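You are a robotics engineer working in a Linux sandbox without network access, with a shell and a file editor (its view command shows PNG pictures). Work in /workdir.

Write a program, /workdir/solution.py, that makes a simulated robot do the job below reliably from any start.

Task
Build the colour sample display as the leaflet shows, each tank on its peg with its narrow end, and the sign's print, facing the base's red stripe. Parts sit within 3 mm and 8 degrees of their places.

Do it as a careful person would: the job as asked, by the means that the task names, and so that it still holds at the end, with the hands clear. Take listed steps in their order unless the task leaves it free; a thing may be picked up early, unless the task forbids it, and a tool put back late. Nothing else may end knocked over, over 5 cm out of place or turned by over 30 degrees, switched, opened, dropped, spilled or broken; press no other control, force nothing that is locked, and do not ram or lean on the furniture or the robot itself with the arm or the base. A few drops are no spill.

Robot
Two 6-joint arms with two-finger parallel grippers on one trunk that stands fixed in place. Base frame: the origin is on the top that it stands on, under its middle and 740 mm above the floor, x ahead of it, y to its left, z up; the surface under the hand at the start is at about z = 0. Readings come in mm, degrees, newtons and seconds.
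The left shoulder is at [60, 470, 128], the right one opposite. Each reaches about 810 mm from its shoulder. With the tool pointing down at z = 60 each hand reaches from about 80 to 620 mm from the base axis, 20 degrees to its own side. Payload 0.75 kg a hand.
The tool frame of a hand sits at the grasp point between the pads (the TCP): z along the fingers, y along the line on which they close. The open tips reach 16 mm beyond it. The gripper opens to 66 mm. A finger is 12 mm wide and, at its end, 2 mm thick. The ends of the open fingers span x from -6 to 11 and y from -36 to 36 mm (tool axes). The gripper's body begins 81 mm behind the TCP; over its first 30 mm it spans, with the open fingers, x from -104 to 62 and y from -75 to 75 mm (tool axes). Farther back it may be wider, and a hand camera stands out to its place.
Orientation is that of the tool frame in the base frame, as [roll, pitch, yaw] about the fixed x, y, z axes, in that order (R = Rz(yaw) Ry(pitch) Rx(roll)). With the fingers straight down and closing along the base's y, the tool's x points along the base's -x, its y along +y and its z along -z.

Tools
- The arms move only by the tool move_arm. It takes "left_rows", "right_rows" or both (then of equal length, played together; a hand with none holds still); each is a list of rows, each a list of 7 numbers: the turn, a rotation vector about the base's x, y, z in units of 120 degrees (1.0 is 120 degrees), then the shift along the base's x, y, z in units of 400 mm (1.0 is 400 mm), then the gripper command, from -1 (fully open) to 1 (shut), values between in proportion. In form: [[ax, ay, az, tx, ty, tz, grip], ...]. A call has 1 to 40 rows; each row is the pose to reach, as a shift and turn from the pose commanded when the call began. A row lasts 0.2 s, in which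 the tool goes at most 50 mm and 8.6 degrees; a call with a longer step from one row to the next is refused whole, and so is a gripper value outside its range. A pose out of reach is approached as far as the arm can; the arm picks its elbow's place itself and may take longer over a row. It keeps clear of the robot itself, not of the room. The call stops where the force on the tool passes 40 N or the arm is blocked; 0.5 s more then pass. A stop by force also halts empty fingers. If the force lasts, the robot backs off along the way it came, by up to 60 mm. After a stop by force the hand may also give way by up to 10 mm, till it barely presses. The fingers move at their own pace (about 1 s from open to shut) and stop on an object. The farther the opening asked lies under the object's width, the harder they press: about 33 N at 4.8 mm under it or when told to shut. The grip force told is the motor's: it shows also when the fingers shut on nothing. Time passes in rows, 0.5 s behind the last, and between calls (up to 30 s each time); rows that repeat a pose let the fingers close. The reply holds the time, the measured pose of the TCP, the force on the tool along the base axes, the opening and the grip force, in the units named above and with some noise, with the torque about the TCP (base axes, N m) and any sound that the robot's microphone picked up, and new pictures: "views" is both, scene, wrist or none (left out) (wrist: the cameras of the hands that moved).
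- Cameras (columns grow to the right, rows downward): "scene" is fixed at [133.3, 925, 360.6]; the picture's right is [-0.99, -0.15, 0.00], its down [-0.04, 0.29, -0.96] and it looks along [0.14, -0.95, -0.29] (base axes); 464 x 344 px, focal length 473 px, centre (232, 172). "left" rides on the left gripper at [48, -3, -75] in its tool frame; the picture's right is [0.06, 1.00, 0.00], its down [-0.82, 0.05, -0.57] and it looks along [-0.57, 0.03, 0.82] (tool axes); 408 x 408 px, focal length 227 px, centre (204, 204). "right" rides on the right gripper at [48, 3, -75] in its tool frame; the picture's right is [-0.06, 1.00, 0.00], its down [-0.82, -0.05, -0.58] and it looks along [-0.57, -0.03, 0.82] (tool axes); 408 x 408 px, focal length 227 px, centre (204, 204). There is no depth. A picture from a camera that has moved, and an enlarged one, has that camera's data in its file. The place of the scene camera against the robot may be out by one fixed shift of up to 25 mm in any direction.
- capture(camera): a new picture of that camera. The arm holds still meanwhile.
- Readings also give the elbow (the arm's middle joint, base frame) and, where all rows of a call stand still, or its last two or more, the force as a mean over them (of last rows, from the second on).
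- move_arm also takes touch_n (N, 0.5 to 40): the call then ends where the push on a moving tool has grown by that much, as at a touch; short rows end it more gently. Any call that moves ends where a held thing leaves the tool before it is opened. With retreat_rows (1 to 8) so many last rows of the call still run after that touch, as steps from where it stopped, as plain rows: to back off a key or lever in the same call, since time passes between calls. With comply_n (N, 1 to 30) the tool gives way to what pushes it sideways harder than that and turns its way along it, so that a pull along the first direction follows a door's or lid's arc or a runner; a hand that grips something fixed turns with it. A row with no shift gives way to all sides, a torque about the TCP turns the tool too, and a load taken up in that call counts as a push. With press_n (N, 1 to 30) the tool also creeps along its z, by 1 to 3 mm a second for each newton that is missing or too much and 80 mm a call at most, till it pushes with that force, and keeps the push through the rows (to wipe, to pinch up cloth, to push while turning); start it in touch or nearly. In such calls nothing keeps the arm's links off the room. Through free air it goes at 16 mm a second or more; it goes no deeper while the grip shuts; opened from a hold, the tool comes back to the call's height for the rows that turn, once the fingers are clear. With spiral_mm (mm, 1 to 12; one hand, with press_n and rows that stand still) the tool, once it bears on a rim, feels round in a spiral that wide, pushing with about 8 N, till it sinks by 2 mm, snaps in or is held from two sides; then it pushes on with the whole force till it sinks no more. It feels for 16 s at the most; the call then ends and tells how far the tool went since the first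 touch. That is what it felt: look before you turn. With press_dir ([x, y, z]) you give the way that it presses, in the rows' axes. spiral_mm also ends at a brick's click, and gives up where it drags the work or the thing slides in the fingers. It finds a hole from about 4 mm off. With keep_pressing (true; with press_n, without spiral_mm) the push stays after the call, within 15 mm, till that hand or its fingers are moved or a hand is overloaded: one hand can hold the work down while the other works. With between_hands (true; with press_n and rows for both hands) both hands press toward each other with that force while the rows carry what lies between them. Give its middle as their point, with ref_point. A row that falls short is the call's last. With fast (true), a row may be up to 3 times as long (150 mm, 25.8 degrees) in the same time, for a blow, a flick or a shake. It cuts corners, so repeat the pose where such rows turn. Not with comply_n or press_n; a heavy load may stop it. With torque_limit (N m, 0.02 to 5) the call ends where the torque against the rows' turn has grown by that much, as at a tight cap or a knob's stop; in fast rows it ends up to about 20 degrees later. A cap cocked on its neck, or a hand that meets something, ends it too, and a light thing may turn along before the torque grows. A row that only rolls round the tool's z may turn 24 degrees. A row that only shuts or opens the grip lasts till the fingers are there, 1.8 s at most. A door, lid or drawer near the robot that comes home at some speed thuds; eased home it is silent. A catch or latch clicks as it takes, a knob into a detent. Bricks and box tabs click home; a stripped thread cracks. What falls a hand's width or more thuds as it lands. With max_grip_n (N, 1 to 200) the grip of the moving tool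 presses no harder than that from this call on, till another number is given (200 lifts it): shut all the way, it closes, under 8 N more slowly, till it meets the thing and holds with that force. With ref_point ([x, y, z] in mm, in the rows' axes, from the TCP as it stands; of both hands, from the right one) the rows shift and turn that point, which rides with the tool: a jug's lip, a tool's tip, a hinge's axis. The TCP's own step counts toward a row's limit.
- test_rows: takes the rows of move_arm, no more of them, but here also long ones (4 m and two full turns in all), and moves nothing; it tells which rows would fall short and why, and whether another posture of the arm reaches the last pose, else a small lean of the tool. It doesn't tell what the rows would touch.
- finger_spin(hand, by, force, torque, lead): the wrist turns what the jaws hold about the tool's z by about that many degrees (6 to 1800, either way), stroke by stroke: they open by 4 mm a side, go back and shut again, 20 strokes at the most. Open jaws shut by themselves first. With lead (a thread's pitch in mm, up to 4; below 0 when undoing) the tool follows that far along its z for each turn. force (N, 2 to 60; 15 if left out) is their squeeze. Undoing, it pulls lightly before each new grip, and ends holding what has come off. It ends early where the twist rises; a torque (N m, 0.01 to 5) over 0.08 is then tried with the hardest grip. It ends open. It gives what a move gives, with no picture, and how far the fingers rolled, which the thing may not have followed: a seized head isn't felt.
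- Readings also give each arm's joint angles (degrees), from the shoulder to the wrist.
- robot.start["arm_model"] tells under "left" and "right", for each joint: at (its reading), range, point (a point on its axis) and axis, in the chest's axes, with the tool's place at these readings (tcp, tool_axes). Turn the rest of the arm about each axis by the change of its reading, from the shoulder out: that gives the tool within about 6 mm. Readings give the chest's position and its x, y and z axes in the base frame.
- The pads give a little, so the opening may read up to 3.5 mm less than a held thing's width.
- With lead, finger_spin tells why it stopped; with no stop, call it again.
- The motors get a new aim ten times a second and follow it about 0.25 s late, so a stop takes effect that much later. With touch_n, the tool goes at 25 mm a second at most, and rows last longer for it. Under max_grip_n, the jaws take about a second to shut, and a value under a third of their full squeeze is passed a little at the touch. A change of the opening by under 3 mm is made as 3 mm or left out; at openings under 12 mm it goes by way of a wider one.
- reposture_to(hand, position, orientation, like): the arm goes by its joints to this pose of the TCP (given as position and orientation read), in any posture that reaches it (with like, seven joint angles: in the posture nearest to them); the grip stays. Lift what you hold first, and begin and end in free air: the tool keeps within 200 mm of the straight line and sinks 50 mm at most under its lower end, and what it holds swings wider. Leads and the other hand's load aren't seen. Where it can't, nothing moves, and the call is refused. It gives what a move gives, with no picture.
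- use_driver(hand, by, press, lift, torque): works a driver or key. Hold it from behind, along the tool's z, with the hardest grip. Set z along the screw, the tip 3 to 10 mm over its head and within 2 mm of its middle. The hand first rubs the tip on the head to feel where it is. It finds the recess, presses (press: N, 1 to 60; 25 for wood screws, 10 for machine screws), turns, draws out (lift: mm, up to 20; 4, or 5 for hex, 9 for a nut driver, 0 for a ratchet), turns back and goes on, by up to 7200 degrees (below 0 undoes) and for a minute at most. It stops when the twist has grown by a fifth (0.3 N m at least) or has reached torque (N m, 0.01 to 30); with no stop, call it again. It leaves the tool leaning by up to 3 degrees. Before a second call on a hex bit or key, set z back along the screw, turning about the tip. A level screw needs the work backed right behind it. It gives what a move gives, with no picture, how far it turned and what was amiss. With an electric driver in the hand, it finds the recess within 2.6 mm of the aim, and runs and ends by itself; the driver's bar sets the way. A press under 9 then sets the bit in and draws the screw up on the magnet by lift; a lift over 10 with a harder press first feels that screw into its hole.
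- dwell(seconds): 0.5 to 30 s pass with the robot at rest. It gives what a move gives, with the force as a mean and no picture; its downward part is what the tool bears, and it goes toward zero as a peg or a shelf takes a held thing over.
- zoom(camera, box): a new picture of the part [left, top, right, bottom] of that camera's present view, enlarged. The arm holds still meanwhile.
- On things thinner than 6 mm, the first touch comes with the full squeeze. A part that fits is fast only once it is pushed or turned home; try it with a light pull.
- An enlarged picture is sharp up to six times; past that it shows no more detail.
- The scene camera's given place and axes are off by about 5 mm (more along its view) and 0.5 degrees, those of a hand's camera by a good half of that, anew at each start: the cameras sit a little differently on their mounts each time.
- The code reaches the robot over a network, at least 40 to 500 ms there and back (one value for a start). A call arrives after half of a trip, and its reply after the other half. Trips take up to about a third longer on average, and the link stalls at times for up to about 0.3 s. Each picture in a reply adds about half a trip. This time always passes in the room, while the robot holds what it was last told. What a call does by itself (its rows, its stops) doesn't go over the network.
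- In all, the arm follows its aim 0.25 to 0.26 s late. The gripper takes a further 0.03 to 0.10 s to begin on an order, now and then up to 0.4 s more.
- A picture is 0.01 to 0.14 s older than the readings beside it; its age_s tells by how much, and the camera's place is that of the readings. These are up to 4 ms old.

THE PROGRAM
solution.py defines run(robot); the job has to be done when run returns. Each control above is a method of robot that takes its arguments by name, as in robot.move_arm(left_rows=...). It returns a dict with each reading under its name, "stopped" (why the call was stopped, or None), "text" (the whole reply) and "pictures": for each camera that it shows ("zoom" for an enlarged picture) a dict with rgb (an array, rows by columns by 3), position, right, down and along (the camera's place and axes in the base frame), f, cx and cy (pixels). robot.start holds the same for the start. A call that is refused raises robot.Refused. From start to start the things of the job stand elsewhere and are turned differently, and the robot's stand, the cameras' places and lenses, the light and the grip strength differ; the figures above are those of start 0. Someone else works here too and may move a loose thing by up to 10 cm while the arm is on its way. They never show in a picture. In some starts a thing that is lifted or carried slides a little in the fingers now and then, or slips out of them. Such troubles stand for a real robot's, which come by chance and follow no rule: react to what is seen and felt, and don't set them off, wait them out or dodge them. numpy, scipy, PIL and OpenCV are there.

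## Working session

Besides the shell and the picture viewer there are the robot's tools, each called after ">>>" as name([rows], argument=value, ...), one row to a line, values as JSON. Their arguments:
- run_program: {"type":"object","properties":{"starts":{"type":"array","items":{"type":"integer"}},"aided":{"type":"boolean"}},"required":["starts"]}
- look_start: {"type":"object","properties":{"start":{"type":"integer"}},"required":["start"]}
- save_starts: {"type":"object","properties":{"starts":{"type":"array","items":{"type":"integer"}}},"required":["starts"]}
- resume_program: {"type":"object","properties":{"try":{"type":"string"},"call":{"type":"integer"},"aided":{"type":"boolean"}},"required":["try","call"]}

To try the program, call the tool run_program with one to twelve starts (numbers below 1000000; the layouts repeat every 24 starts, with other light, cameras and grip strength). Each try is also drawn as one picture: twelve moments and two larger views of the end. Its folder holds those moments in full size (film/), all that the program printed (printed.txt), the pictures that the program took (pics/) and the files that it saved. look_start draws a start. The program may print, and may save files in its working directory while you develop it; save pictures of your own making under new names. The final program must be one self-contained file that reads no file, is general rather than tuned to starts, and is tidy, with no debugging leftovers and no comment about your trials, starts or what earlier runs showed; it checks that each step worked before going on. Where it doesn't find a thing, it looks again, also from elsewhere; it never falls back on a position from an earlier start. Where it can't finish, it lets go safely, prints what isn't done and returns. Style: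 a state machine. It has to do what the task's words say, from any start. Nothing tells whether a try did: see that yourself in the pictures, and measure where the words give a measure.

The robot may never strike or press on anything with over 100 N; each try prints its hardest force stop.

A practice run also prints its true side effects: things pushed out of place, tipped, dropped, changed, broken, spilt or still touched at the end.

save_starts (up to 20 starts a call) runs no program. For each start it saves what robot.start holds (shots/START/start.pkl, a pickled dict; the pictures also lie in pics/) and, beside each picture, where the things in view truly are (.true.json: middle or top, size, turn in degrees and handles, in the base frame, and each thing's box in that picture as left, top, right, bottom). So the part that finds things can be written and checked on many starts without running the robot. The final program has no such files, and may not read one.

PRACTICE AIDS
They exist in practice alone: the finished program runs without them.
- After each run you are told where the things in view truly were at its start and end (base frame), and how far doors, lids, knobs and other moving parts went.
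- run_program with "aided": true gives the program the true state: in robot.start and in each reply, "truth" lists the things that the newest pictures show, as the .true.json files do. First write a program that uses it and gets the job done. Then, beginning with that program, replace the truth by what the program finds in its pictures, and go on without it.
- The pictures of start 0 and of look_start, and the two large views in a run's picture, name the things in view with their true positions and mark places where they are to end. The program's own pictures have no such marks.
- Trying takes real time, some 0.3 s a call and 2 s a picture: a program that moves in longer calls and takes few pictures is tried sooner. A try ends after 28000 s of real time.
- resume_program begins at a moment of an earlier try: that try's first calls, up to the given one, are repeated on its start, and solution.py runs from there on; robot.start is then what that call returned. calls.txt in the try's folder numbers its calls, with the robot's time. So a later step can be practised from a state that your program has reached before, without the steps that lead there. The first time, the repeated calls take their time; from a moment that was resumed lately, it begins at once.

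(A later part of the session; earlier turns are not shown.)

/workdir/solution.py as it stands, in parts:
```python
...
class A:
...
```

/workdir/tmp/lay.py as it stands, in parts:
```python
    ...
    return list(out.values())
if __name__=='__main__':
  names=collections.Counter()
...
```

View /workdir/runs/004_start0/film.png

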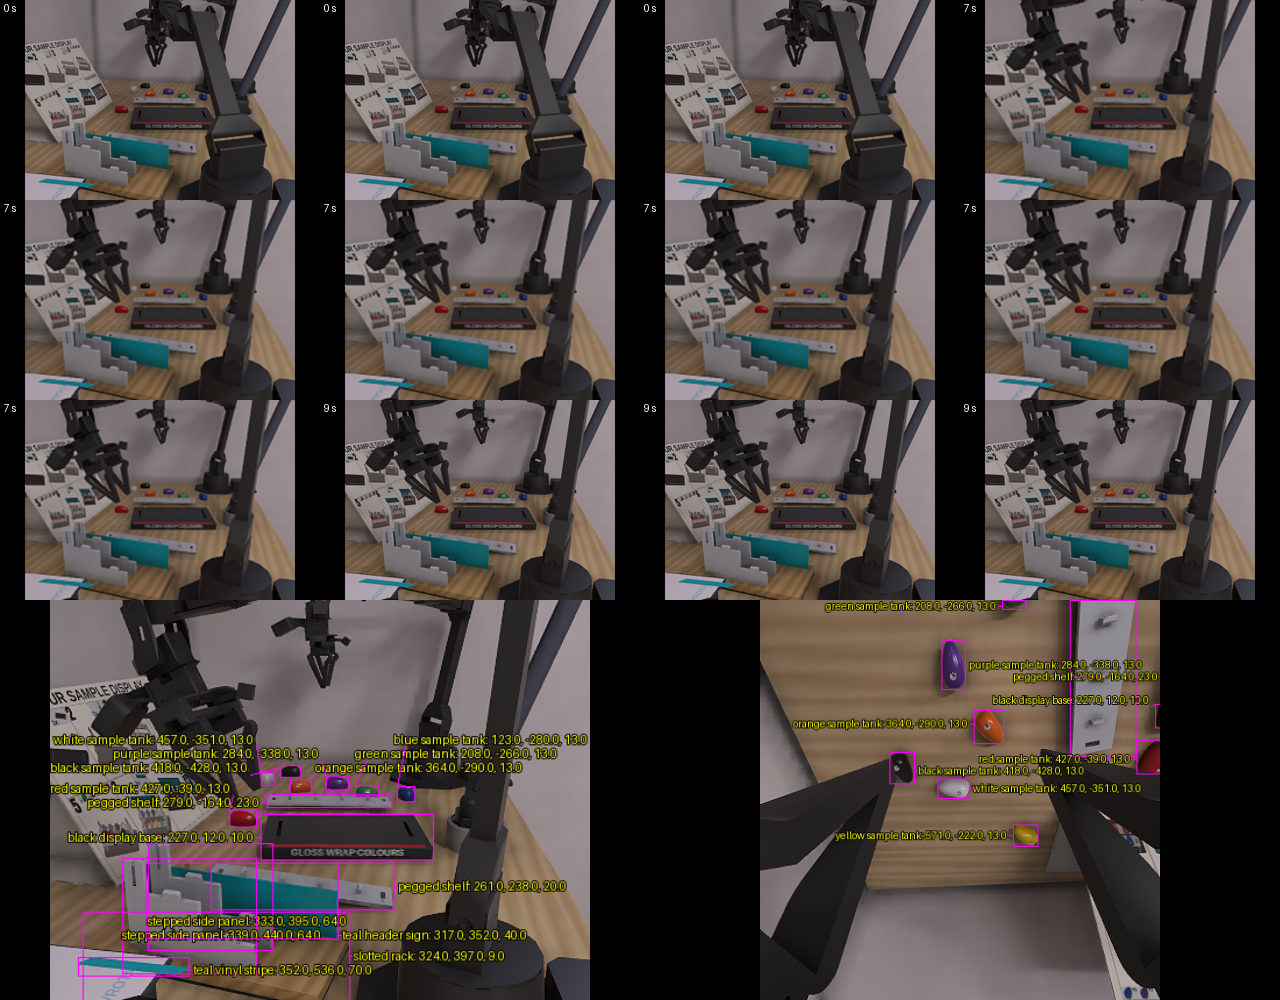

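```bash
cd /workdir; cat > tmp/mont.py <<'E'
import sys,numpy as np,cv2,glob
from PIL import Image
def mont(files,out,cols=4,scale=1,rot=False):
    ims=[]
    for f in files:
        im=np.array(Image.open(f).convert('RGB')) if isinstance(f,str) else f
        if rot: im=im[::-1,::-1]
        im=cv2.resize(np.ascontiguousarray(im),None,fx=scale,fy=scale,interpolation=cv2.INTER_CUBIC if scale>=1 else cv2.INTER_AREA)
        if isinstance(f,str): cv2.putText(im,f.split('/')[-1][:-4],(4,14),0,0.45,(255,255,0),1)
        ims.append(im)
    h=max(i.shape[0] for i in ims);w=max(i.shape[1] for i in ims)
    while len(ims)%cols: ims.append(np.zeros((h,w,3),np.uint8))
    ims=[np.pad(i,((0,h-i.shape[0]),(0,w-i.shape[1]),(0,0))) for i in ims]
    Image.fromarray(np.vstack([np.hstack(ims[r:r+cols]) for r in range(0,len(ims),cols)])).save(out)
if __name__=='__main__':
    run,sel=sys.argv[1],sys.argv[2]
    cols=int(sys.argv[3]) if len(sys.argv)>3 else 4
    sc=float(sys.argv[4]) if len(sys.argv)>4 else 1
    d=glob.glob(f'/workdir/runs/{int(run):03d}_*')[0]
    files=[]
    for s in sel.split(','):
        a,b=(s.split('-')+[s])[:2]
        for n in range(int(a),int(b)+1): files+=sorted(glob.glob(f'{d}/pics/{n:03d}_*.png'))
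    mont(files,'/workdir/tmp/m.png',cols,sc,len(sys.argv)>5)
E
python3 tmp/mont.py 4 2,8,9,10-17 4
```

```text
(no output)
```

View /workdir/tmp/m.png

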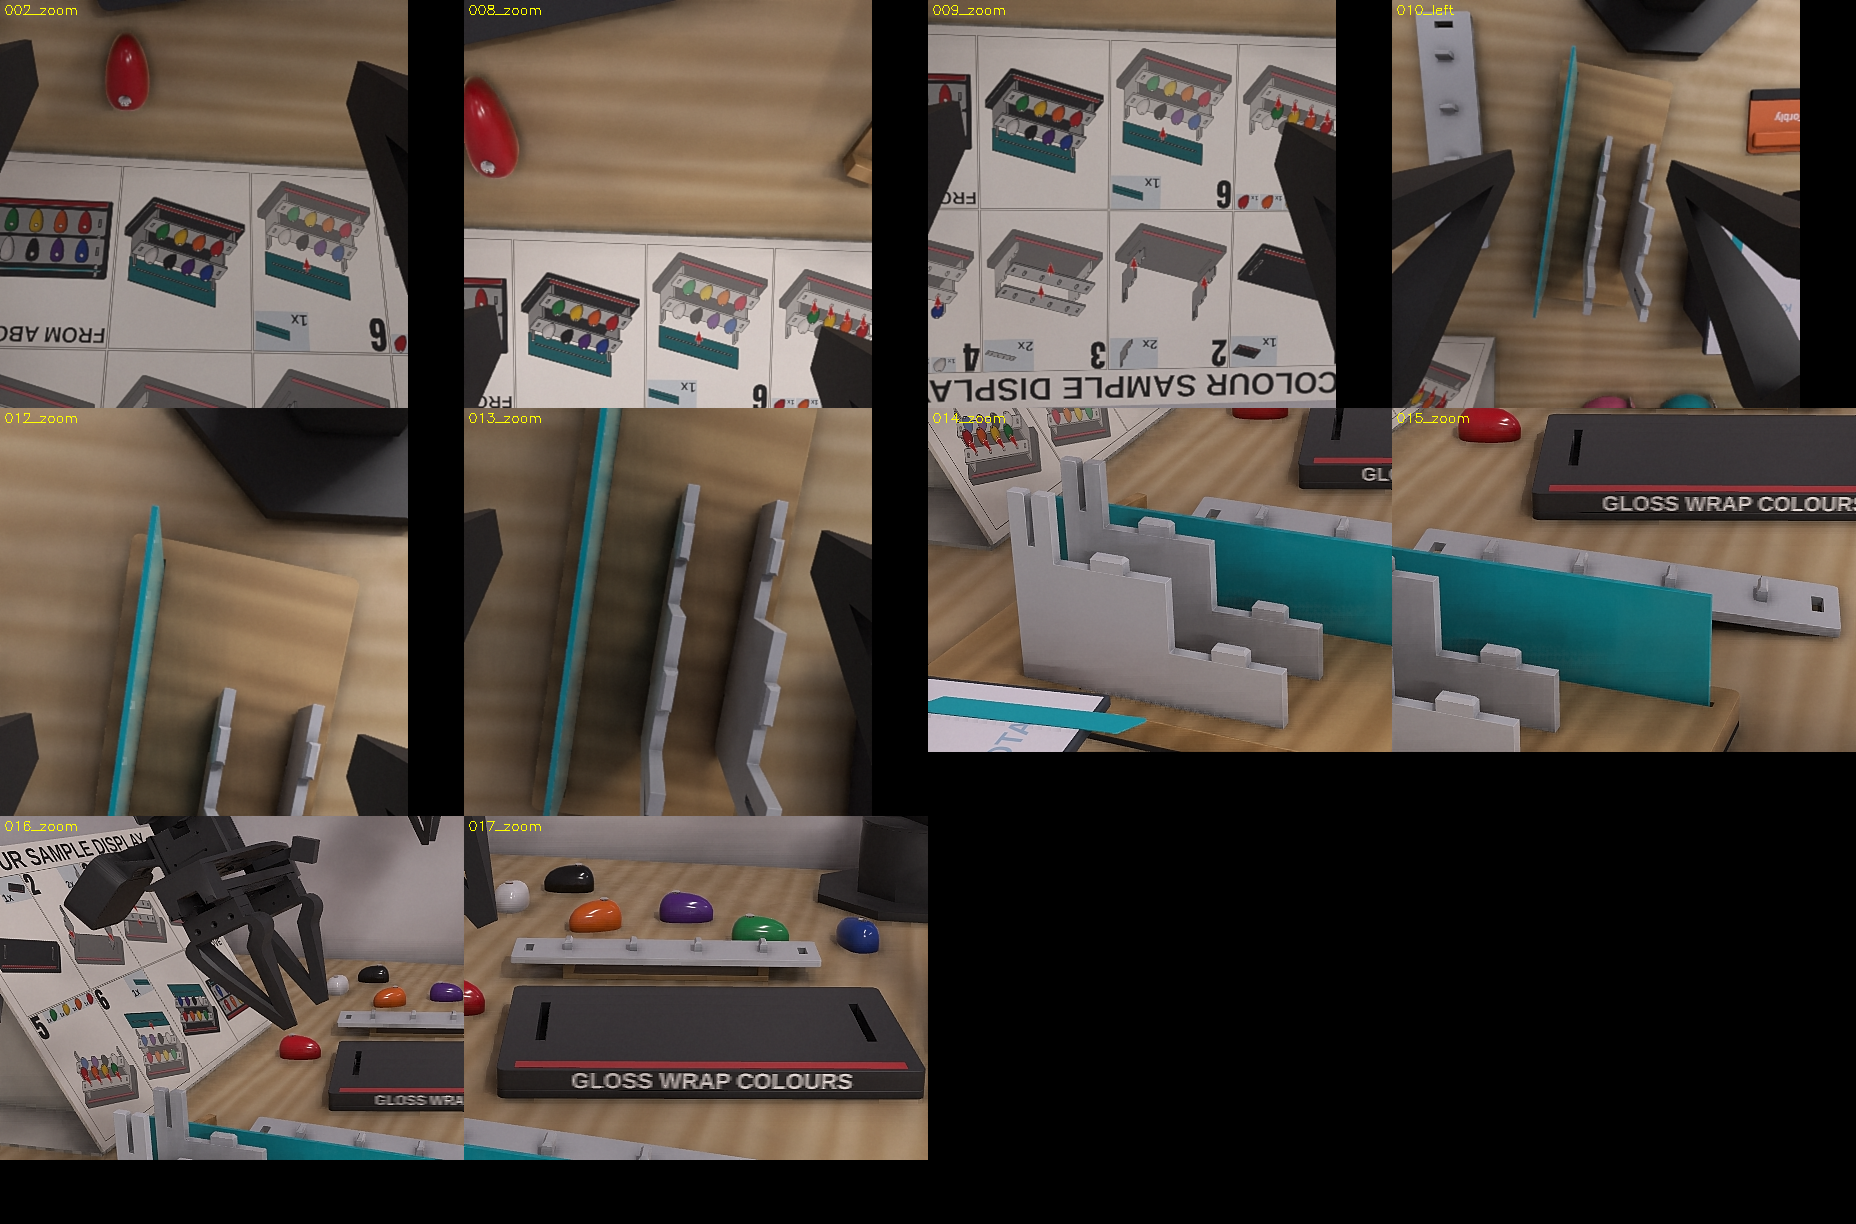

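```bash
cd /workdir; cat > tmp/kin.py <<'E'
import numpy as np,pickle
from scipy.spatial.transform import Rotation as Ro
def rot(ax,deg): 
    ax=np.array(ax,float);return Ro.from_rotvec(ax/np.linalg.norm(ax)*deg,degrees=True).as_matrix()
for s in (0,1,16,23):
  st=pickle.load(open(f'shots/{s}/start.pkl','rb'))
  for h in ('left','right'):
    m=st['arm_model'][h]
    # go to zero configuration
    P=np.array(m['point']);A=np.array(m['axis']);tcp=np.array(m['tcp']);T=np.array(m['tool_axes'])
    for j in range(7):
        if j==2: continue
        R=rot(A[j],-m['at'][j]);c=P[j].copy()
        P[j+1:]=(P[j+1:]-c)@R.T+c;A[j+1:]=A[j+1:]@R.T;tcp=R@(tcp-c)+c;T=T@R.T
    np.set_printoptions(precision=2,suppress=True,linewidth=200)
    if s==0: print(h,'\n',np.hstack([P,A]))
    print(h,tcp,T.ravel())
E
python3 tmp/kin.py
```

```text
left 
 [[ 60.   470.   -48.     0.     0.    -1.  ]
 [ 60.   470.     0.    -0.     1.     0.  ]
 [ 60.   470.     0.     0.     0.     0.  ]
 [119.52 470.01 299.99  -0.     1.    -0.  ]
 [119.58 470.02 500.03  -0.     0.    -1.  ]
 [119.54 470.   600.    -0.     1.     0.  ]
 [119.54 469.97 704.72  -0.     0.    -1.  ]]
left [119.48 469.94 799.75] [ 1. -0.  0.  0.  1.  0. -0. -0.  1.]
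right 
 [[  60.   -470.    -48.      0.      0.      1.  ]
 [  60.   -470.      0.     -0.      1.      0.  ]
 [  60.   -470.      0.      0.      0.      0.  ]
 [ 119.6  -469.99  300.04   -0.      1.      0.  ]
 [ 119.62 -469.98  499.96    0.     -0.      1.  ]
 [ 119.64 -470.03  600.01   -0.      1.     -0.  ]
 [ 119.63 -470.01  704.73   -0.      0.      1.  ]]
right [ 119.59 -469.97  799.74] [ 1.  0.  0. -0.  1.  0. -0.  0.  1.]
left [119.57 469.94 799.79] [ 1. -0.  0.  0.  1.  0. -0. -0.  1.]
right [ 119.63 -469.97  799.83] [ 1.  0.  0. -0.  1.  0. -0. -0.  1.]
left [119.55 470.   799.8 ] [ 1. -0.  0.  0.  1.  0. -0. -0.  1.]
right [ 119.56 -470.06  799.86] [ 1.  0.  0. -0.  1.  0. -0. -0.  1.]
left [119.52 470.01 799.78] [ 1. -0.  0.  0.  1.  0. -0. -0.  1.]
right [ 119.45 -469.98  799.66] [ 1.  0.  0. -0.  1. -0. -0. -0.  1.]
```

```bash
cd /workdir; cat > solution.py <<'E'
import numpy as np, pickle, time, os
from scipy.spatial.transform import Rotation as Ro
def Rof(r,h): return Ro.from_euler('xyz',r[h+'_orientation'],degrees=True).as_matrix()
def down(yaw,pitch=0,roll=0):
    return Ro.from_euler('ZYX',[yaw,pitch,roll],degrees=True).as_matrix()@np.diag([-1.,1,-1])
class A:
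    def __init__(s,robot,h):
        s.r=robot;s.h=h;s.upd(robot.start)
    def upd(s,r):
        s.p=np.array(r[s.h+'_position']);s.R=Rof(r,s.h);s.last=r
    def go(s,p,R,g=-1,**k):
        p=np.array(p,float);rv=Ro.from_matrix(R@s.R.T).as_rotvec(degrees=True);d=p-s.p
        n=int(max(np.linalg.norm(d)/35,np.linalg.norm(rv)/7,1))+1
        rows=[list(rv*i/n/120)+list(d*i/n/400)+[g] for i in range(1,n+1)]
        r=s.r.move_arm(**{s.h+'_rows':rows},**k);s.upd(r)
        print(p,s.p,r[s.h+'_orientation'],r[s.h+'_joint angles'],[v for k,v in r.items() if 'reach' in k],r['stopped']);return r
def zoomat(robot,h,pic,P,half):
    d=np.array(P)-pic['position'];z=d@pic['along']
    u=pic['cx']+pic['f']*(d@pic['right'])/z;v=pic['cy']+pic['f']*(d@pic['down'])/z
    u=np.clip(u,half,408-half);v=np.clip(v,half,408-half)
    return robot.zoom(camera=h,box=[int(u-half),int(v-half),int(u-half)+2*half,int(v-half)+2*half])
def run(robot):
    t=time.time()
    L=A(robot,'left');Rt=A(robot,'right')
    r=L.go([321,62,243],down(0,-27),views='wrist')
    print(time.time()-t)
    for u in (97,162,226,290):
        for v in (165,243):
            robot.zoom(camera='left',box=[u-42,v-42,u+42,v+42])
    print(time.time()-t)
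    # panels from the side
    r=L.go([330,250,200],down(0,0),views='wrist')
    r=L.go([330,600,250],down(0,0),views='wrist')
    r=L.go([350,570,190],down(-98,-5),views='wrist')
    pic=r['pictures']['left']
    zoomat(robot,'left',pic,[339,440,64],100)
    for dx in (-50,0,50):
        zoomat(robot,'left',pic,[339+dx,440,75+dx*.6],40)
    r=L.go([350,570,260],down(0,0),views='wrist')
    # shelf and tanks from above
    r=Rt.go([279,-164,180],down(9,25),views='wrist')
    pic=r['pictures']['right']
    for dx in (-110,-70,-25,25,70,110):
        zoomat(robot,'right',pic,[279+dx,-164+dx*.156,23],34)
    r=Rt.go([284,-338,130],down(0,25),views='wrist')
    zoomat(robot,'right',r['pictures']['right'],[284,-338,13],40)
    r=Rt.go([290,-400,70],down(90,-15),views='wrist')
    zoomat(robot,'right',r['pictures']['right'],[284,-338,13],50)
    zoomat(robot,'right',r['pictures']['right'],[279,-164,23],40)
    r=Rt.go([290,-300,200],down(90,0),views='wrist')
    r=Rt.go([227,-40,200],down(100,20),views='wrist')
    pic=r['pictures']['right']
    zoomat(robot,'right',pic,[227+113,12+20,20],45)
    zoomat(robot,'right',pic,[227-113,12-20,20],45)
    print(time.time()-t)
E
```

```text
(no output)
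```

>>> run_program(starts=[0])

```text
start 0: the program ran to its end; ended at 32 s after 33 calls; force stops 0; side effects: none; picture: runs/005_start0/film.png
truly, at the start (base frame, mm): black display base middle [227.0, 12.0, 10.0], turned -170.0 degrees; stepped side panel middle [333.0, 395.0, 64.0], turned -98.0 degrees; stepped side panel middle [339.0, 440.0, 64.0], turned -98.0 degrees; pegged shelf middle [261.0, 238.0, 20.0], turned 4.0 degrees; pegged shelf middle [279.0, -164.0, 23.0], turned 9.0 degrees; red sample tank middle [427.0, -39.0, 13.0], turned -91.0 degrees; orange sample tank middle [364.0, -290.0, 13.0], turned 129.0 degrees; yellow sample tank middle [571.0, -222.0, 13.0], turned -38.0 degrees; green sample tank middle [208.0, -266.0, 13.0], turned -85.0 degrees; blue sample tank middle [123.0, -280.0, 13.0], turned 34.0 degrees; purple sample tank middle [284.0, -338.0, 13.0], turned -86.0 degrees; black sample tank middle [418.0, -428.0, 13.0], turned 107.0 degrees; white sample tank middle [457.0, -351.0, 13.0], turned -11.0 degrees; teal header sign middle [317.0, 352.0, 40.0], turned -8.0 degrees; shelf rest middle [279.0, -164.0, 8.0], turned 9.0 degrees; shelf rest middle [377.0, 231.0, 8.0], turned -19.0 degrees
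truly, at the end (base frame, mm): black display base middle [227.0, 12.0, 10.0], turned -170.0 degrees; stepped side panel middle [333.0, 395.0, 64.0], turned -98.0 degrees; stepped side panel middle [339.0, 440.0, 64.0], turned -98.0 degrees; pegged shelf middle [261.0, 238.0, 20.0], turned 4.0 degrees; pegged shelf middle [279.0, -164.0, 23.0], turned 9.0 degrees; red sample tank middle [427.0, -39.0, 13.0], turned -91.0 degrees; orange sample tank middle [364.0, -290.0, 13.0], turned 129.0 degrees; green sample tank middle [208.0, -266.0, 13.0], turned -85.0 degrees; blue sample tank middle [123.0, -280.0, 13.0], turned 34.0 degrees; purple sample tank middle [284.0, -338.0, 13.0], turned -86.0 degrees; black sample tank middle [418.0, -428.0, 13.0], turned 107.0 degrees; white sample tank middle [457.0, -351.0, 13.0], turned -11.0 degrees; teal header sign middle [317.0, 352.0, 40.0], turned -8.0 degrees; teal vinyl stripe middle [352.0, 536.0, 70.0], turned -180.0 degrees; short black film piece middle [330.0, 612.0, 70.0], turned -180.0 degrees; long black film piece middle [384.0, 693.0, 70.0], turned -180.0 degrees
[321.  62. 243.] [322.7  60.8 239.3] [179.4, 26.1, 179.2] [66.9, 17.4, 0.0, 68.3, -24.1, 84.2, 66.6] [] None
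2.177814483642578
8.56341552734375
[330. 250. 200.] [329.3 250.9 205.4] [-179.1, 0.9, -179.5] [39.0, -2.9, 0.0, 97.9, 0.2, 83.8, 39.5] [] None
[330. 600. 250.] [325.7 598.1 254.1] [-178.8, -0.3, -179.6] [-26.3, -11.5, 0.0, 97.7, 0.9, 94.6, -26.0] [] None
[350. 570. 190.] [352.1 574.3 194.7] [-180.0, 6.2, 82.8] [-23.1, -6.9, 0.0, 104.6, 5.3, 85.5, -121.0] [] None
[350. 570. 260.] [348.5 569.3 252. ] [-179.6, -1.5, 179.0] [-18.9, -9.2, 0.0, 95.7, -0.2, 95.0, -19.9] [] None
[ 279. -164.  180.] [ 277.8 -167.6  177.9] [-179.4, -24.8, -171.3] [46.6, 15.9, 0.0, 81.9, 14.8, 102.2, 38.3] [] None
[ 284. -338.  130.] [ 285.5 -333.7  132.3] [179.6, -25.5, 180.0] [23.4, 0.5, 0.0, 112.0, 10.2, 91.0, 21.5] [] None
[ 290. -400.   70.] [ 289.2 -399.9   72. ] [178.7, 15.8, -89.9] [3.8, -13.7, 0.0, 138.1, 18.9, 57.4, -97.0] [] None
[ 290. -300.  200.] [ 286.2 -304.6  198.9] [179.9, 0.0, -89.6] [36.2, -14.5, 0.0, 111.2, 0.0, 83.4, -54.3] [] None
[227. -40. 200.] [234.2 -37.6 195. ] [-179.7, -20.5, -80.3] [72.2, 37.9, 0.0, 41.8, -10.9, 118.1, -31.3] [] None
51.908589601516724
```

```bash
cd /workdir; ls runs; cat runs/005*/printed.txt; python3 tmp/mont.py 5 2-9 4 1.1 r
```

```text
002_start1
004_start0
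005_start0
[321.  62. 243.] [322.7  60.8 239.3] [179.4, 26.1, 179.2] [66.9, 17.4, 0.0, 68.3, -24.1, 84.2, 66.6] [] None
2.177814483642578
8.56341552734375
[330. 250. 200.] [329.3 250.9 205.4] [-179.1, 0.9, -179.5] [39.0, -2.9, 0.0, 97.9, 0.2, 83.8, 39.5] [] None
[330. 600. 250.] [325.7 598.1 254.1] [-178.8, -0.3, -179.6] [-26.3, -11.5, 0.0, 97.7, 0.9, 94.6, -26.0] [] None
[350. 570. 190.] [352.1 574.3 194.7] [-180.0, 6.2, 82.8] [-23.1, -6.9, 0.0, 104.6, 5.3, 85.5, -121.0] [] None
[350. 570. 260.] [348.5 569.3 252. ] [-179.6, -1.5, 179.0] [-18.9, -9.2, 0.0, 95.7, -0.2, 95.0, -19.9] [] None
[ 279. -164.  180.] [ 277.8 -167.6  177.9] [-179.4, -24.8, -171.3] [46.6, 15.9, 0.0, 81.9, 14.8, 102.2, 38.3] [] None
[ 284. -338.  130.] [ 285.5 -333.7  132.3] [179.6, -25.5, 180.0] [23.4, 0.5, 0.0, 112.0, 10.2, 91.0, 21.5] [] None
[ 290. -400.   70.] [ 289.2 -399.9   72. ] [178.7, 15.8, -89.9] [3.8, -13.7, 0.0, 138.1, 18.9, 57.4, -97.0] [] None
[ 290. -300.  200.] [ 286.2 -304.6  198.9] [179.9, 0.0, -89.6] [36.2, -14.5, 0.0, 111.2, 0.0, 83.4, -54.3] [] None
[227. -40. 200.] [234.2 -37.6 195. ] [-179.7, -20.5, -80.3] [72.2, 37.9, 0.0, 41.8, -10.9, 118.1, -31.3] [] None
51.908589601516724
```

View /workdir/tmp/m.png

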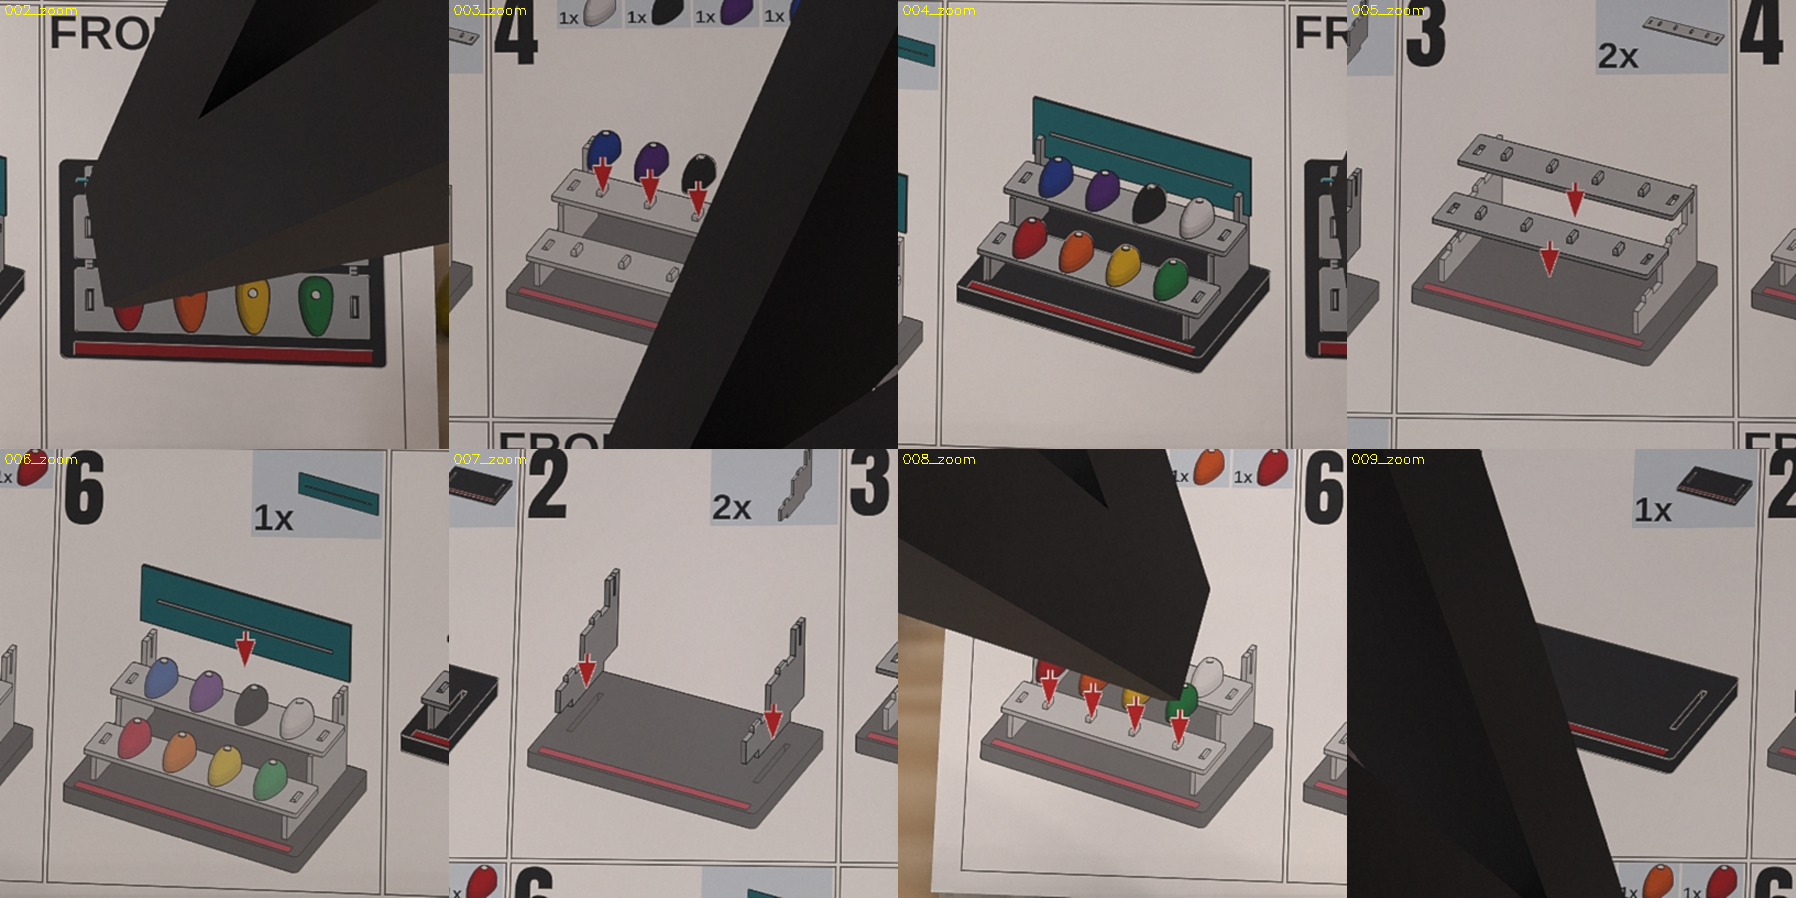

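```bash
cd /workdir; python3 tmp/mont.py 5 12-16,18-33 5 0.95
```

```text
(no output)
```

View /workdir/tmp/m.png

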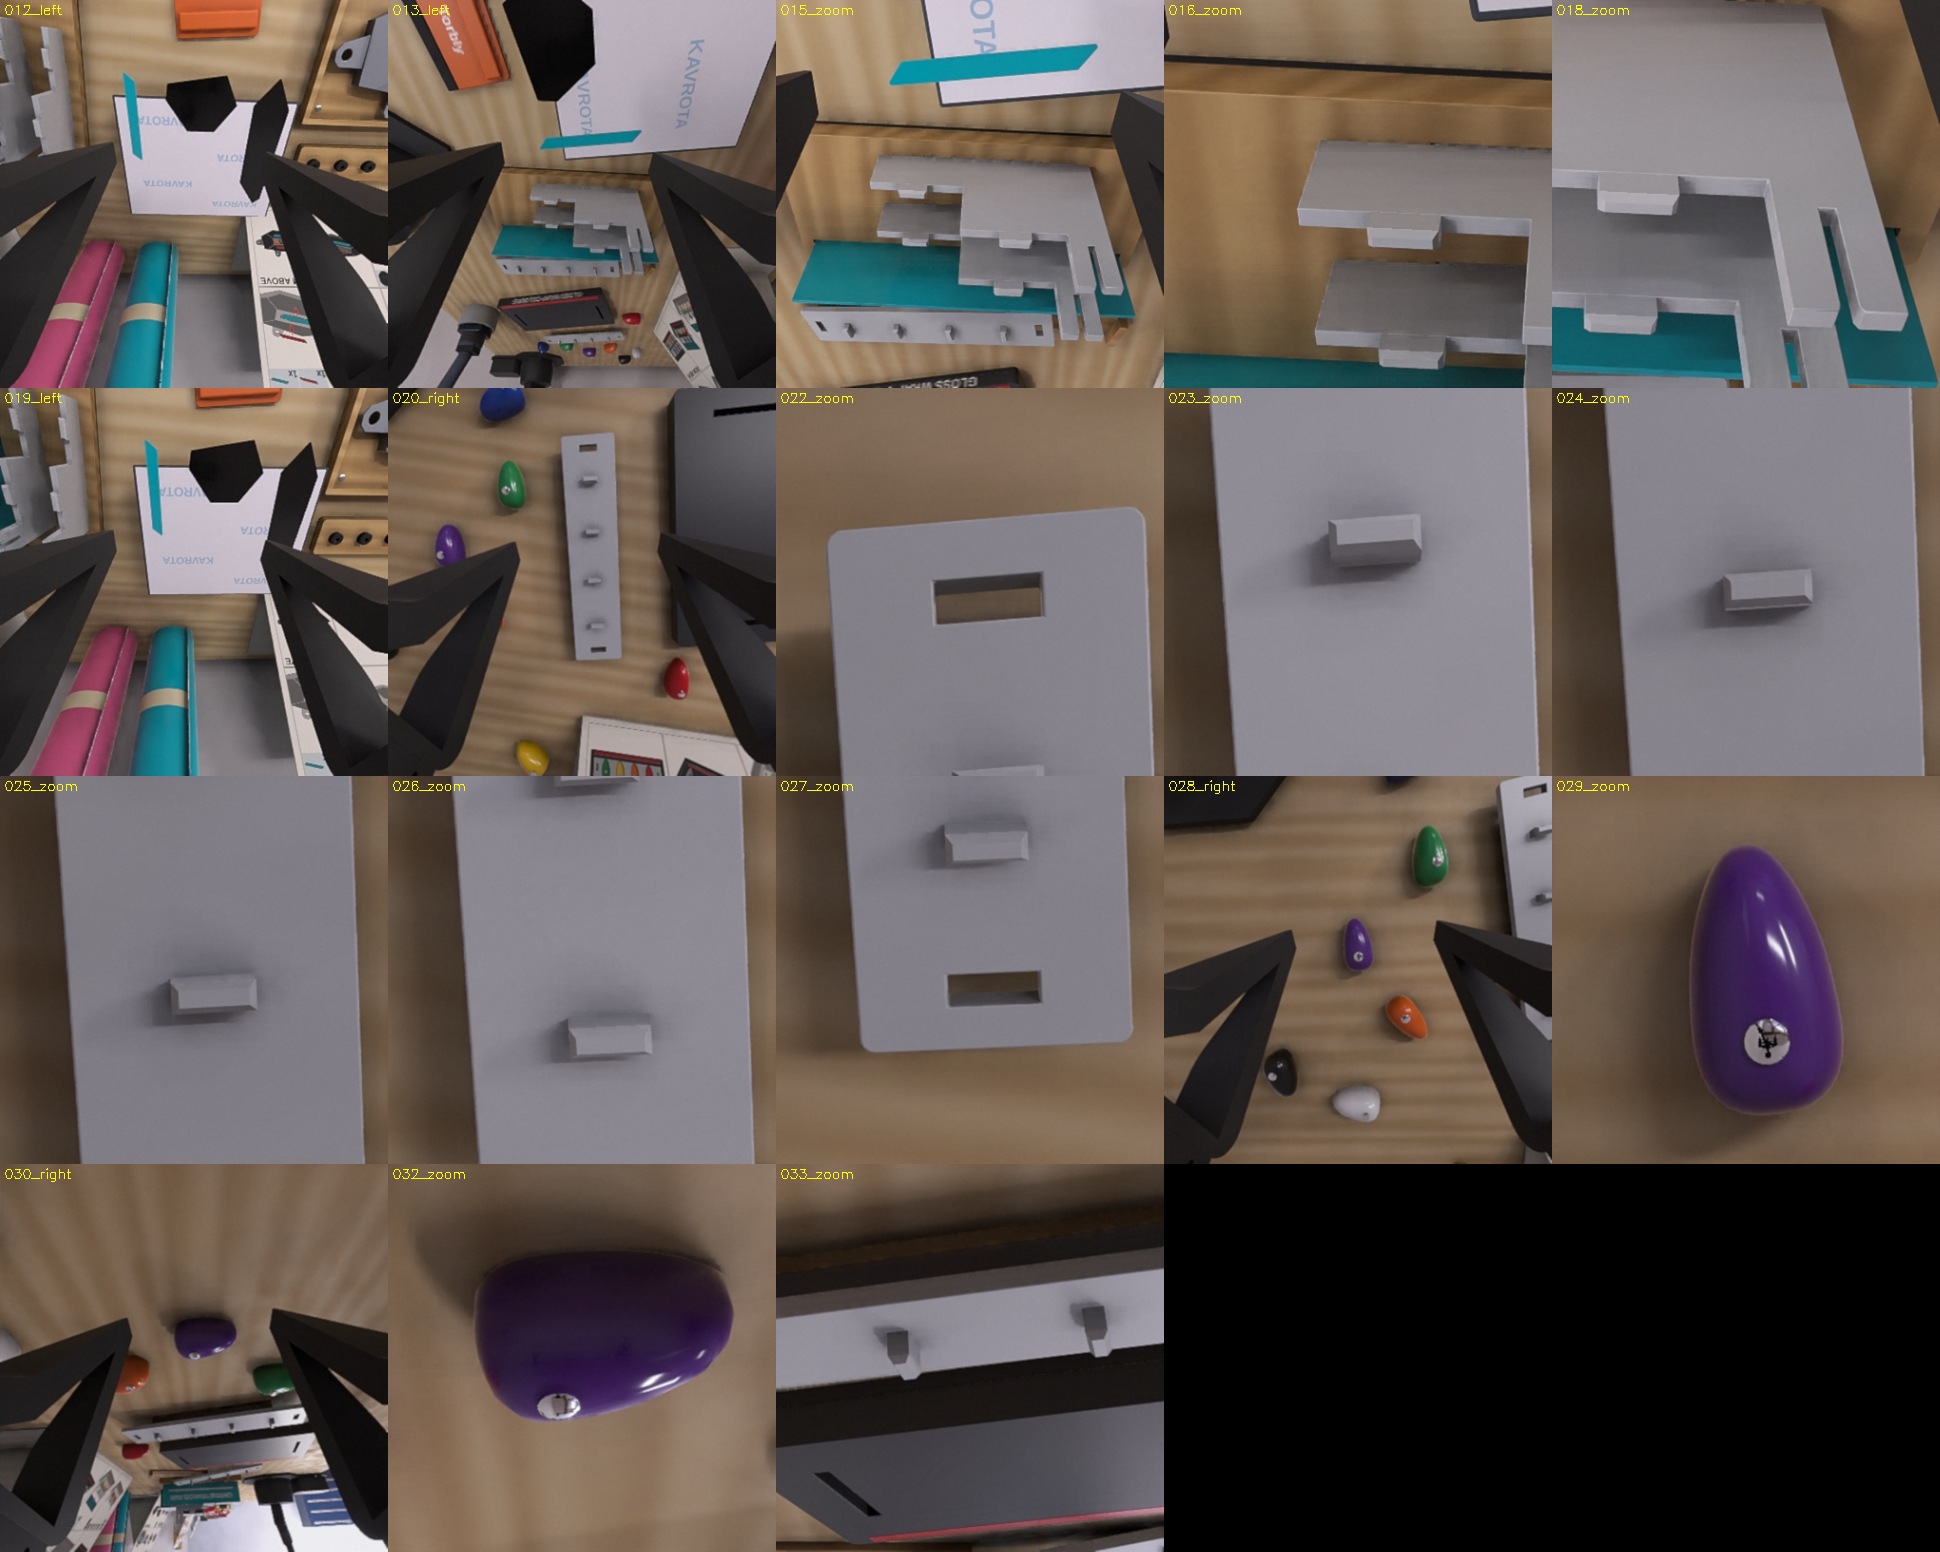

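```bash
mkdir -p /workdir/src /workdir/dev; cd /workdir; cat > dev/v0.py <<'E'
"""first edge fitter, for measuring geometry"""
import numpy as np, cv2, json, glob
from PIL import Image
from scipy.spatial.transform import Rotation as Ro
from scipy.spatial import ConvexHull
from scipy.optimize import least_squares
np.set_printoptions(precision=2,suppress=True,linewidth=200)
def pose(p=(0,0,0),R=None,yaw=0):
    T=np.eye(4);T[:3,3]=p;T[:3,:3]=Ro.from_euler('z',yaw,degrees=True).as_matrix() if R is None else R;return T
def ap(T,P): return np.asarray(P)@T[:3,:3].T+T[:3,3]
def delta(x): return pose(x[3:],Ro.from_rotvec(x[:3],degrees=True).as_matrix())
class View:
    def __init__(s,p):
        s.rgb=p['rgb'];R=np.array([p['right'],p['down'],p['along']],float).T
        u,_,v=np.linalg.svd(R);s.T=pose(p['position'],u@v);s.f=p['f'];s.c=np.array([p['cx'],p['cy']])-0.5
        s.img=cv2.GaussianBlur(np.sqrt(s.rgb.astype(np.float32)+4)*16,(0,0),0.8)
    def proj(s,P):
        c=(np.asarray(P)-s.T[:3,3])@s.T[:3,:3];return c[...,:2]/np.maximum(c[...,2:],1e-3)*s.f+s.c
    def ray(s,uv):
        uv=np.asarray(uv,float);d=np.concatenate([(uv-s.c)/s.f,np.ones(uv.shape[:-1]+(1,))],-1);return d@s.T[:3,:3].T
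def load(run,n):
    f=glob.glob(f'/workdir/runs/{run:03d}_*/pics/{n:03d}_*.png')[0]
    p=json.load(open(f[:-3]+'json'));p['rgb']=np.array(Image.open(f).convert('RGB'));return View(p)
def ortho(v,T,xr,yr,k=8):
    X,Y=np.meshgrid(np.arange(xr[0],xr[1],1/k),np.arange(yr[1],yr[0],-1/k))
    uv=v.proj(ap(T,np.stack([X,Y,0*X],-1))).astype(np.float32)
    return cv2.remap(v.rgb,uv[...,0],uv[...,1],cv2.INTER_CUBIC)
def pnp(obs,T0):
    def f(x): return np.concatenate([v.proj(ap(T0@delta(x),P))-uv for v,P,uv in obs])
    r=least_squares(f,np.zeros(6));return T0@delta(r.x),r.fun
def sample(edges,v,T,solids,step=5):
    out=[]
    for i,(a,b) in enumerate(edges):
        L=np.linalg.norm(b-a);t=np.linspace(0,1,int(L*8)+3);P=a+t[:,None]*(b-a);uv=v.proj(ap(T,P))
        s=np.r_[0,np.cumsum(np.linalg.norm(np.diff(uv,axis=0),axis=1))]
        if s[-1]<7 or s[-1]>1e5: continue
        n=max(1,int((s[-1]-6)/step));tt=np.interp(3+(np.arange(n)+.5)/n*(s[-1]-6),s,t)
        out+= [(i,x) for x in tt]
    if not out: return np.zeros(0,int),np.zeros(0)
    i=np.array([o[0] for o in out]);t=np.array([o[1] for o in out])
    P=edges[i,0]+t[:,None]*(edges[i,1]-edges[i,0]);uv=v.proj(ap(T,P))
    ok=(uv>4).all(1)&(uv<np.array(v.rgb.shape[1::-1])-5).all(1)
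    e=ap(np.linalg.inv(T),v.T[:3,3])
    for S in solids:
        a=P@S[:,:3].T+S[:,3]+0.05;b=e@S[:,:3].T+S[:,3]+0.05
        tt=a/(a-b+1e-12);lo=np.where(a>b,tt,0).max(1);hi=np.where(a<b,tt,1).min(1)
        ok&=~(np.maximum(lo,0)<np.minimum(hi,1))
    if hasattr(v,'mask'):
        ok&=~v.mask(uv)
    return i[ok],t[ok]
def measure(v,uv,n,R):
    s=np.arange(-R-1,R+1.01,.5);tg=np.stack([-n[:,1],n[:,0]],1)
    pr=0
    for k in (-2,0,2):
        q=(uv[:,None]+s[None,:,None]*n[:,None]+k*tg[:,None]).astype(np.float32)
        pr=pr+cv2.remap(v.img,q[...,0],q[...,1],cv2.INTER_CUBIC,borderMode=cv2.BORDER_REPLICATE)/3
    g=np.linalg.norm(pr[:,2:]-pr[:,:-2],axis=2);s=s[1:-1]
    pk=(g[:,1:-1]>=g[:,2:])&(g[:,1:-1]>g[:,:-2])
    sc=np.where(pk,g[:,1:-1]*np.exp(-.5*(s[1:-1]/(R*.6))**2),0);j=sc.argmax(1)+1;r=np.arange(len(g))
    a,b,c=g[r,j-1],g[r,j],g[r,j+1]
    return s[j]+.25*(a-c)/(a-2*b+c-1e-9),np.where(sc.max(1)>0,b,0)
def joint_fit(model,par,free,groups,Rs=(8,5,3,2),thr=2.5):
    """groups: list of [views,T]"""
    par=dict(par)
    for R in Rs:
        E,S=model(par);obs=[]
        for gi,(vs,T) in enumerate(groups):
            for v in vs:
                i,t=sample(E,v,T,S)
                if not len(i): continue
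                P=E[i,0]+t[:,None]*(E[i,1]-E[i,0]);uv=v.proj(ap(T,P));d=v.proj(ap(T,P+1e-3*(E[i,1]-E[i,0])))-uv
                n=np.stack([-d[:,1],d[:,0]],1);n/=np.linalg.norm(n,axis=1)[:,None]
                o,g=measure(v,uv,n,R);k=g>thr
                obs.append((gi,v,i[k],t[k],n[k],(uv+n*o[:,None])[k]))
        def f(x):
            p=dict(par);p.update(zip(free,x[:len(free)]));E,_=model(p,False);r=[]
            for gi,v,i,t,n,m in obs:
                T=groups[gi][1]@delta(x[len(free)+6*gi:][:6]);P=E[i,0]+t[:,None]*(E[i,1]-E[i,0])
                r.append(((v.proj(ap(T,P))-m)*n).sum(1))
            return np.concatenate(r+[(x[:len(free)]-x0[:len(free)])*.3])
        x0=np.r_[[par[k] for k in free],np.zeros(6*len(groups))]
        r=least_squares(f,x0,loss='cauchy',f_scale=R/5,max_nfev=25)
        par.update(zip(free,r.x[:len(free)]))
        for gi,g in enumerate(groups): g[1]=g[1]@delta(r.x[len(free)+6*gi:][:6])
    print('n',len(r.fun),'med',np.median(abs(r.fun)),{k:round(float(par[k]),2) for k in free})
    return par
def draw(model,par,v,T,k=2):
    E,S=model(par);im=cv2.resize(v.rgb,None,fx=k,fy=k,interpolation=cv2.INTER_CUBIC)
    i,t=sample(E,v,T,S,4)
    if len(i):
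      for u in v.proj(ap(T,E[i,0]+t[:,None]*(E[i,1]-E[i,0]))): cv2.circle(im,tuple(np.round((u+.5)*k-.5).astype(int)),1,(0,255,0),-1)
    return im
def loop(P): P=np.array(P,float);return [(P[i],P[(i+1)%len(P)]) for i in range(len(P))]
def rect(cx,cy,a,b,z): return np.array([(cx-a/2,cy-b/2,z),(cx+a/2,cy-b/2,z),(cx+a/2,cy+b/2,z),(cx-a/2,cy+b/2,z)],float)
def hull(P): return np.unique(ConvexHull(np.array(P)).equations.round(6),axis=0)
def box(x0,x1,y0,y1,z0,z1): return np.array([[-1,0,0,x0],[1,0,0,-x1],[0,-1,0,y0],[0,1,0,-y1],[0,0,-1,z0],[0,0,1,-z1]],float)
E
cat > dev/g_shelf.py <<'E'
import sys;sys.path[:0]=['dev','tmp']
from v0 import *
from mont import mont
def shelf(p,sol=True):
    L,W,t=254,p['W'],p['t'];E=[];S=[]
    for z in (0,-t):
        E+=[((-L/2+3,s*W/2,z),(L/2-3,s*W/2,z)) for s in(-1,1)]+[((s*L/2,-W/2+3,z),(s*L/2,W/2-3,z)) for s in(-1,1)]
        for s in (-1,1): E+=loop(rect(s*p['hx'],p['hy'],p['ha'],p['hb'],z))
    for k in range(4):
        x=p['p%d'%k];a=rect(x,p['py'],p['pa'],p['pb'],0);b=rect(x,p['py'],p['pa'],p['pb'],p['ph']-p['pc']);c=rect(x,p['py'],p['pa']-2*p['pd'],p['pb']-2*p['pd'],p['ph'])
        E+=loop(a)+loop(b)+loop(c)+list(zip(a,b))
        if sol:S.append(hull(np.vstack([a,b,c])))
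    h0,h1=p['hx']-p['ha']/2,p['hx']+p['ha']/2
    S+=[box(-h0,h0,-W/2,W/2,-t,0),box(h1,L/2,-W/2,W/2,-t,0),box(-L/2,-h1,-W/2,W/2,-t,0),box(-L/2,L/2,p['hy']+p['hb']/2,W/2,-t,0),box(-L/2,L/2,-W/2,p['hy']-p['hb']/2,-t,0)]
    return np.array(E,float),S
par=dict(W=56,t=6,hx=113,hy=0,ha=7.5,hb=20,p0=-78,p1=-26,p2=26,p3=78,py=0,pa=5,pb=14,ph=8.5,pc=1.5,pd=1.2)
if __name__=='__main__':
    V=[load(5,n) for n in (22,23,24,25,26,27)]
    k=1/.95
    T,r=pnp([(V[0],[-127,-28,0],np.array([826-776,532-388])*k),(V[0],[-127,28,0],np.array([1145-776,506-388])*k),(V[5],[127,-28,0],np.array([861-776,1053-776])*k),(V[5],[127,28,0],np.array([1134-776,1042-776])*k)],pose((279,-164,22),yaw=9))
    print(T,r)
    o=np.max([ortho(v,T,(-130,130),(-30,30),7) for v in V],0)
    Image.fromarray(o).save('tmp/m.png')
    np.save('tmp/Tshelf.npy',T)
E
python3 dev/g_shelf.py
```

```text
[[   0.99   -0.16   -0.03  280.66]
 [   0.16    0.99    0.   -159.49]
 [   0.03   -0.01    1.     19.  ]
 [   0.      0.      0.      1.  ]] [-0.01 -0.    0.01  0.01 -0.01 -0.01  0.02  0.  ]
```

View /workdir/tmp/m.png

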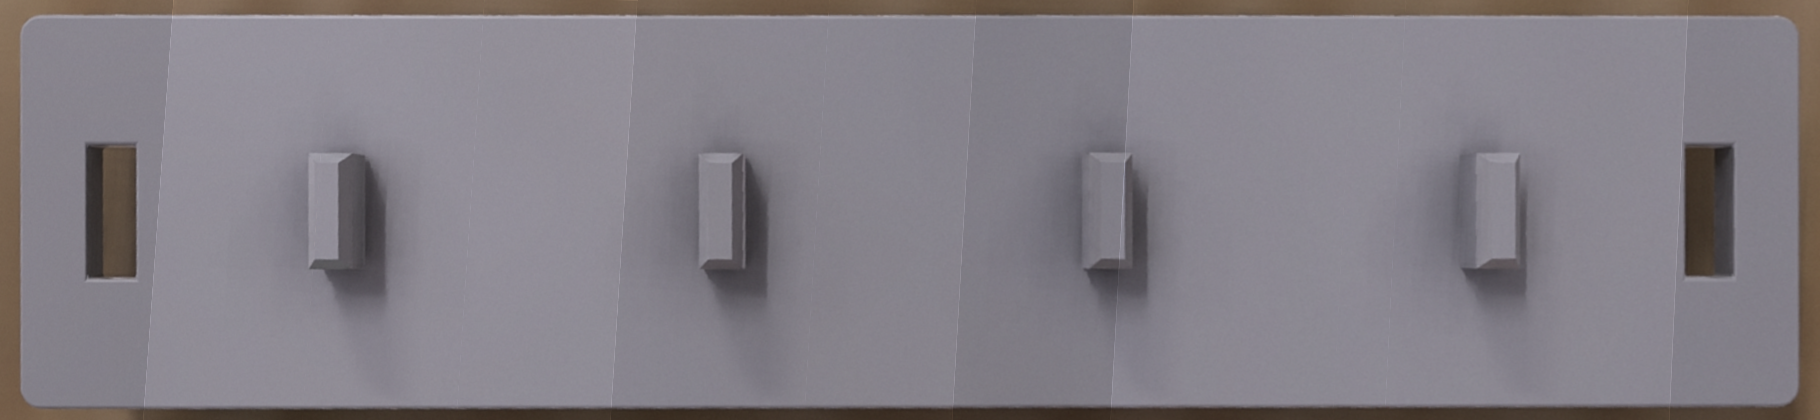

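```bash
cd /workdir; cat > dev/g2.py <<'E'
import sys;sys.path[:0]=['dev','tmp']
from v0 import *
from mont import mont
import g_shelf as gs
par=dict(gs.par);par.update(hx=114,ha=7.2,hb=19.2,p0=-81,p1=-27,p2=27,p3=81,pa=6,pb=16,ph=8.4,pc=1.5,pd=1.2)
V=[load(5,n) for n in (22,23,24,25,26,27)]
g=[[V,np.load('tmp/Tshelf.npy')]]
par=gs.joint_fit(gs.shelf,par,[k for k in par if k not in('ph',)],g,Rs=(4,3,2,2))
ims=[draw(gs.shelf,par,V[i],g[0][1],1.2) for i in (0,1,5)]
ims+=[cv2.resize(load(5,n).rgb,None,fx=1.2,fy=1.2) for n in (35,36,37,14,17)]
mont(ims,'tmp/m.png',4)
E
ls runs/005_start0/pics/*.png | xargs -n1 basename | tr '\n' ' '; sed -i 's/(35,36,37,14,17)/(35,36,37,16,17)/' dev/g2.py; python3 dev/g2.py
```

```text
000_left.png 000_right.png 000_scene.png 001_left.png 002_zoom.png 003_zoom.png 004_zoom.png 005_zoom.png 006_zoom.png 007_zoom.png 008_zoom.png 009_zoom.png 010_left.png 012_left.png 013_left.png 015_zoom.png 016_zoom.png 017_zoom.png 018_zoom.png 019_left.png 020_right.png 022_zoom.png 023_zoom.png 024_zoom.png 025_zoom.png 026_zoom.png 027_zoom.png 028_right.png 029_zoom.png 030_right.png 032_zoom.png 033_zoom.png 034_right.png 035_right.png 036_zoom.png 038_zoom.png n 1533 med 0.11410783166431168 {'W': 56.05, 't': 5.7, 'hx': 114.15, 'hy': 0.19, 'ha': 7.12, 'hb': 19.15, 'p0': -81.14, 'p1': -27.02, 'p2': 27.21, 'p3': 81.3, 'py': -0.03, 'pa': 6.11, 'pb': 16.12, 'pc': 1.99, 'pd': 1.41}Traceback (most recent call last):
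  File "/workdir/dev/g2.py", line 10, in <module>
    ims+=[cv2.resize(load(5,n).rgb,None,fx=1.2,fy=1.2) for n in (35,36,37,16,17)]
                     ~~~~^^^^^
  File "/workdir/dev/v0.py", line 22, in load
    f=glob.glob(f'/workdir/runs/{run:03d}_*/pics/{n:03d}_*.png')[0]
      ~~~~~~~~~~~~~~~~~~~~~~~~~~~~~~~~~~~~~~~~~~~~~~~~~~~~~~~~~~^^^
IndexError: list index out of range
```

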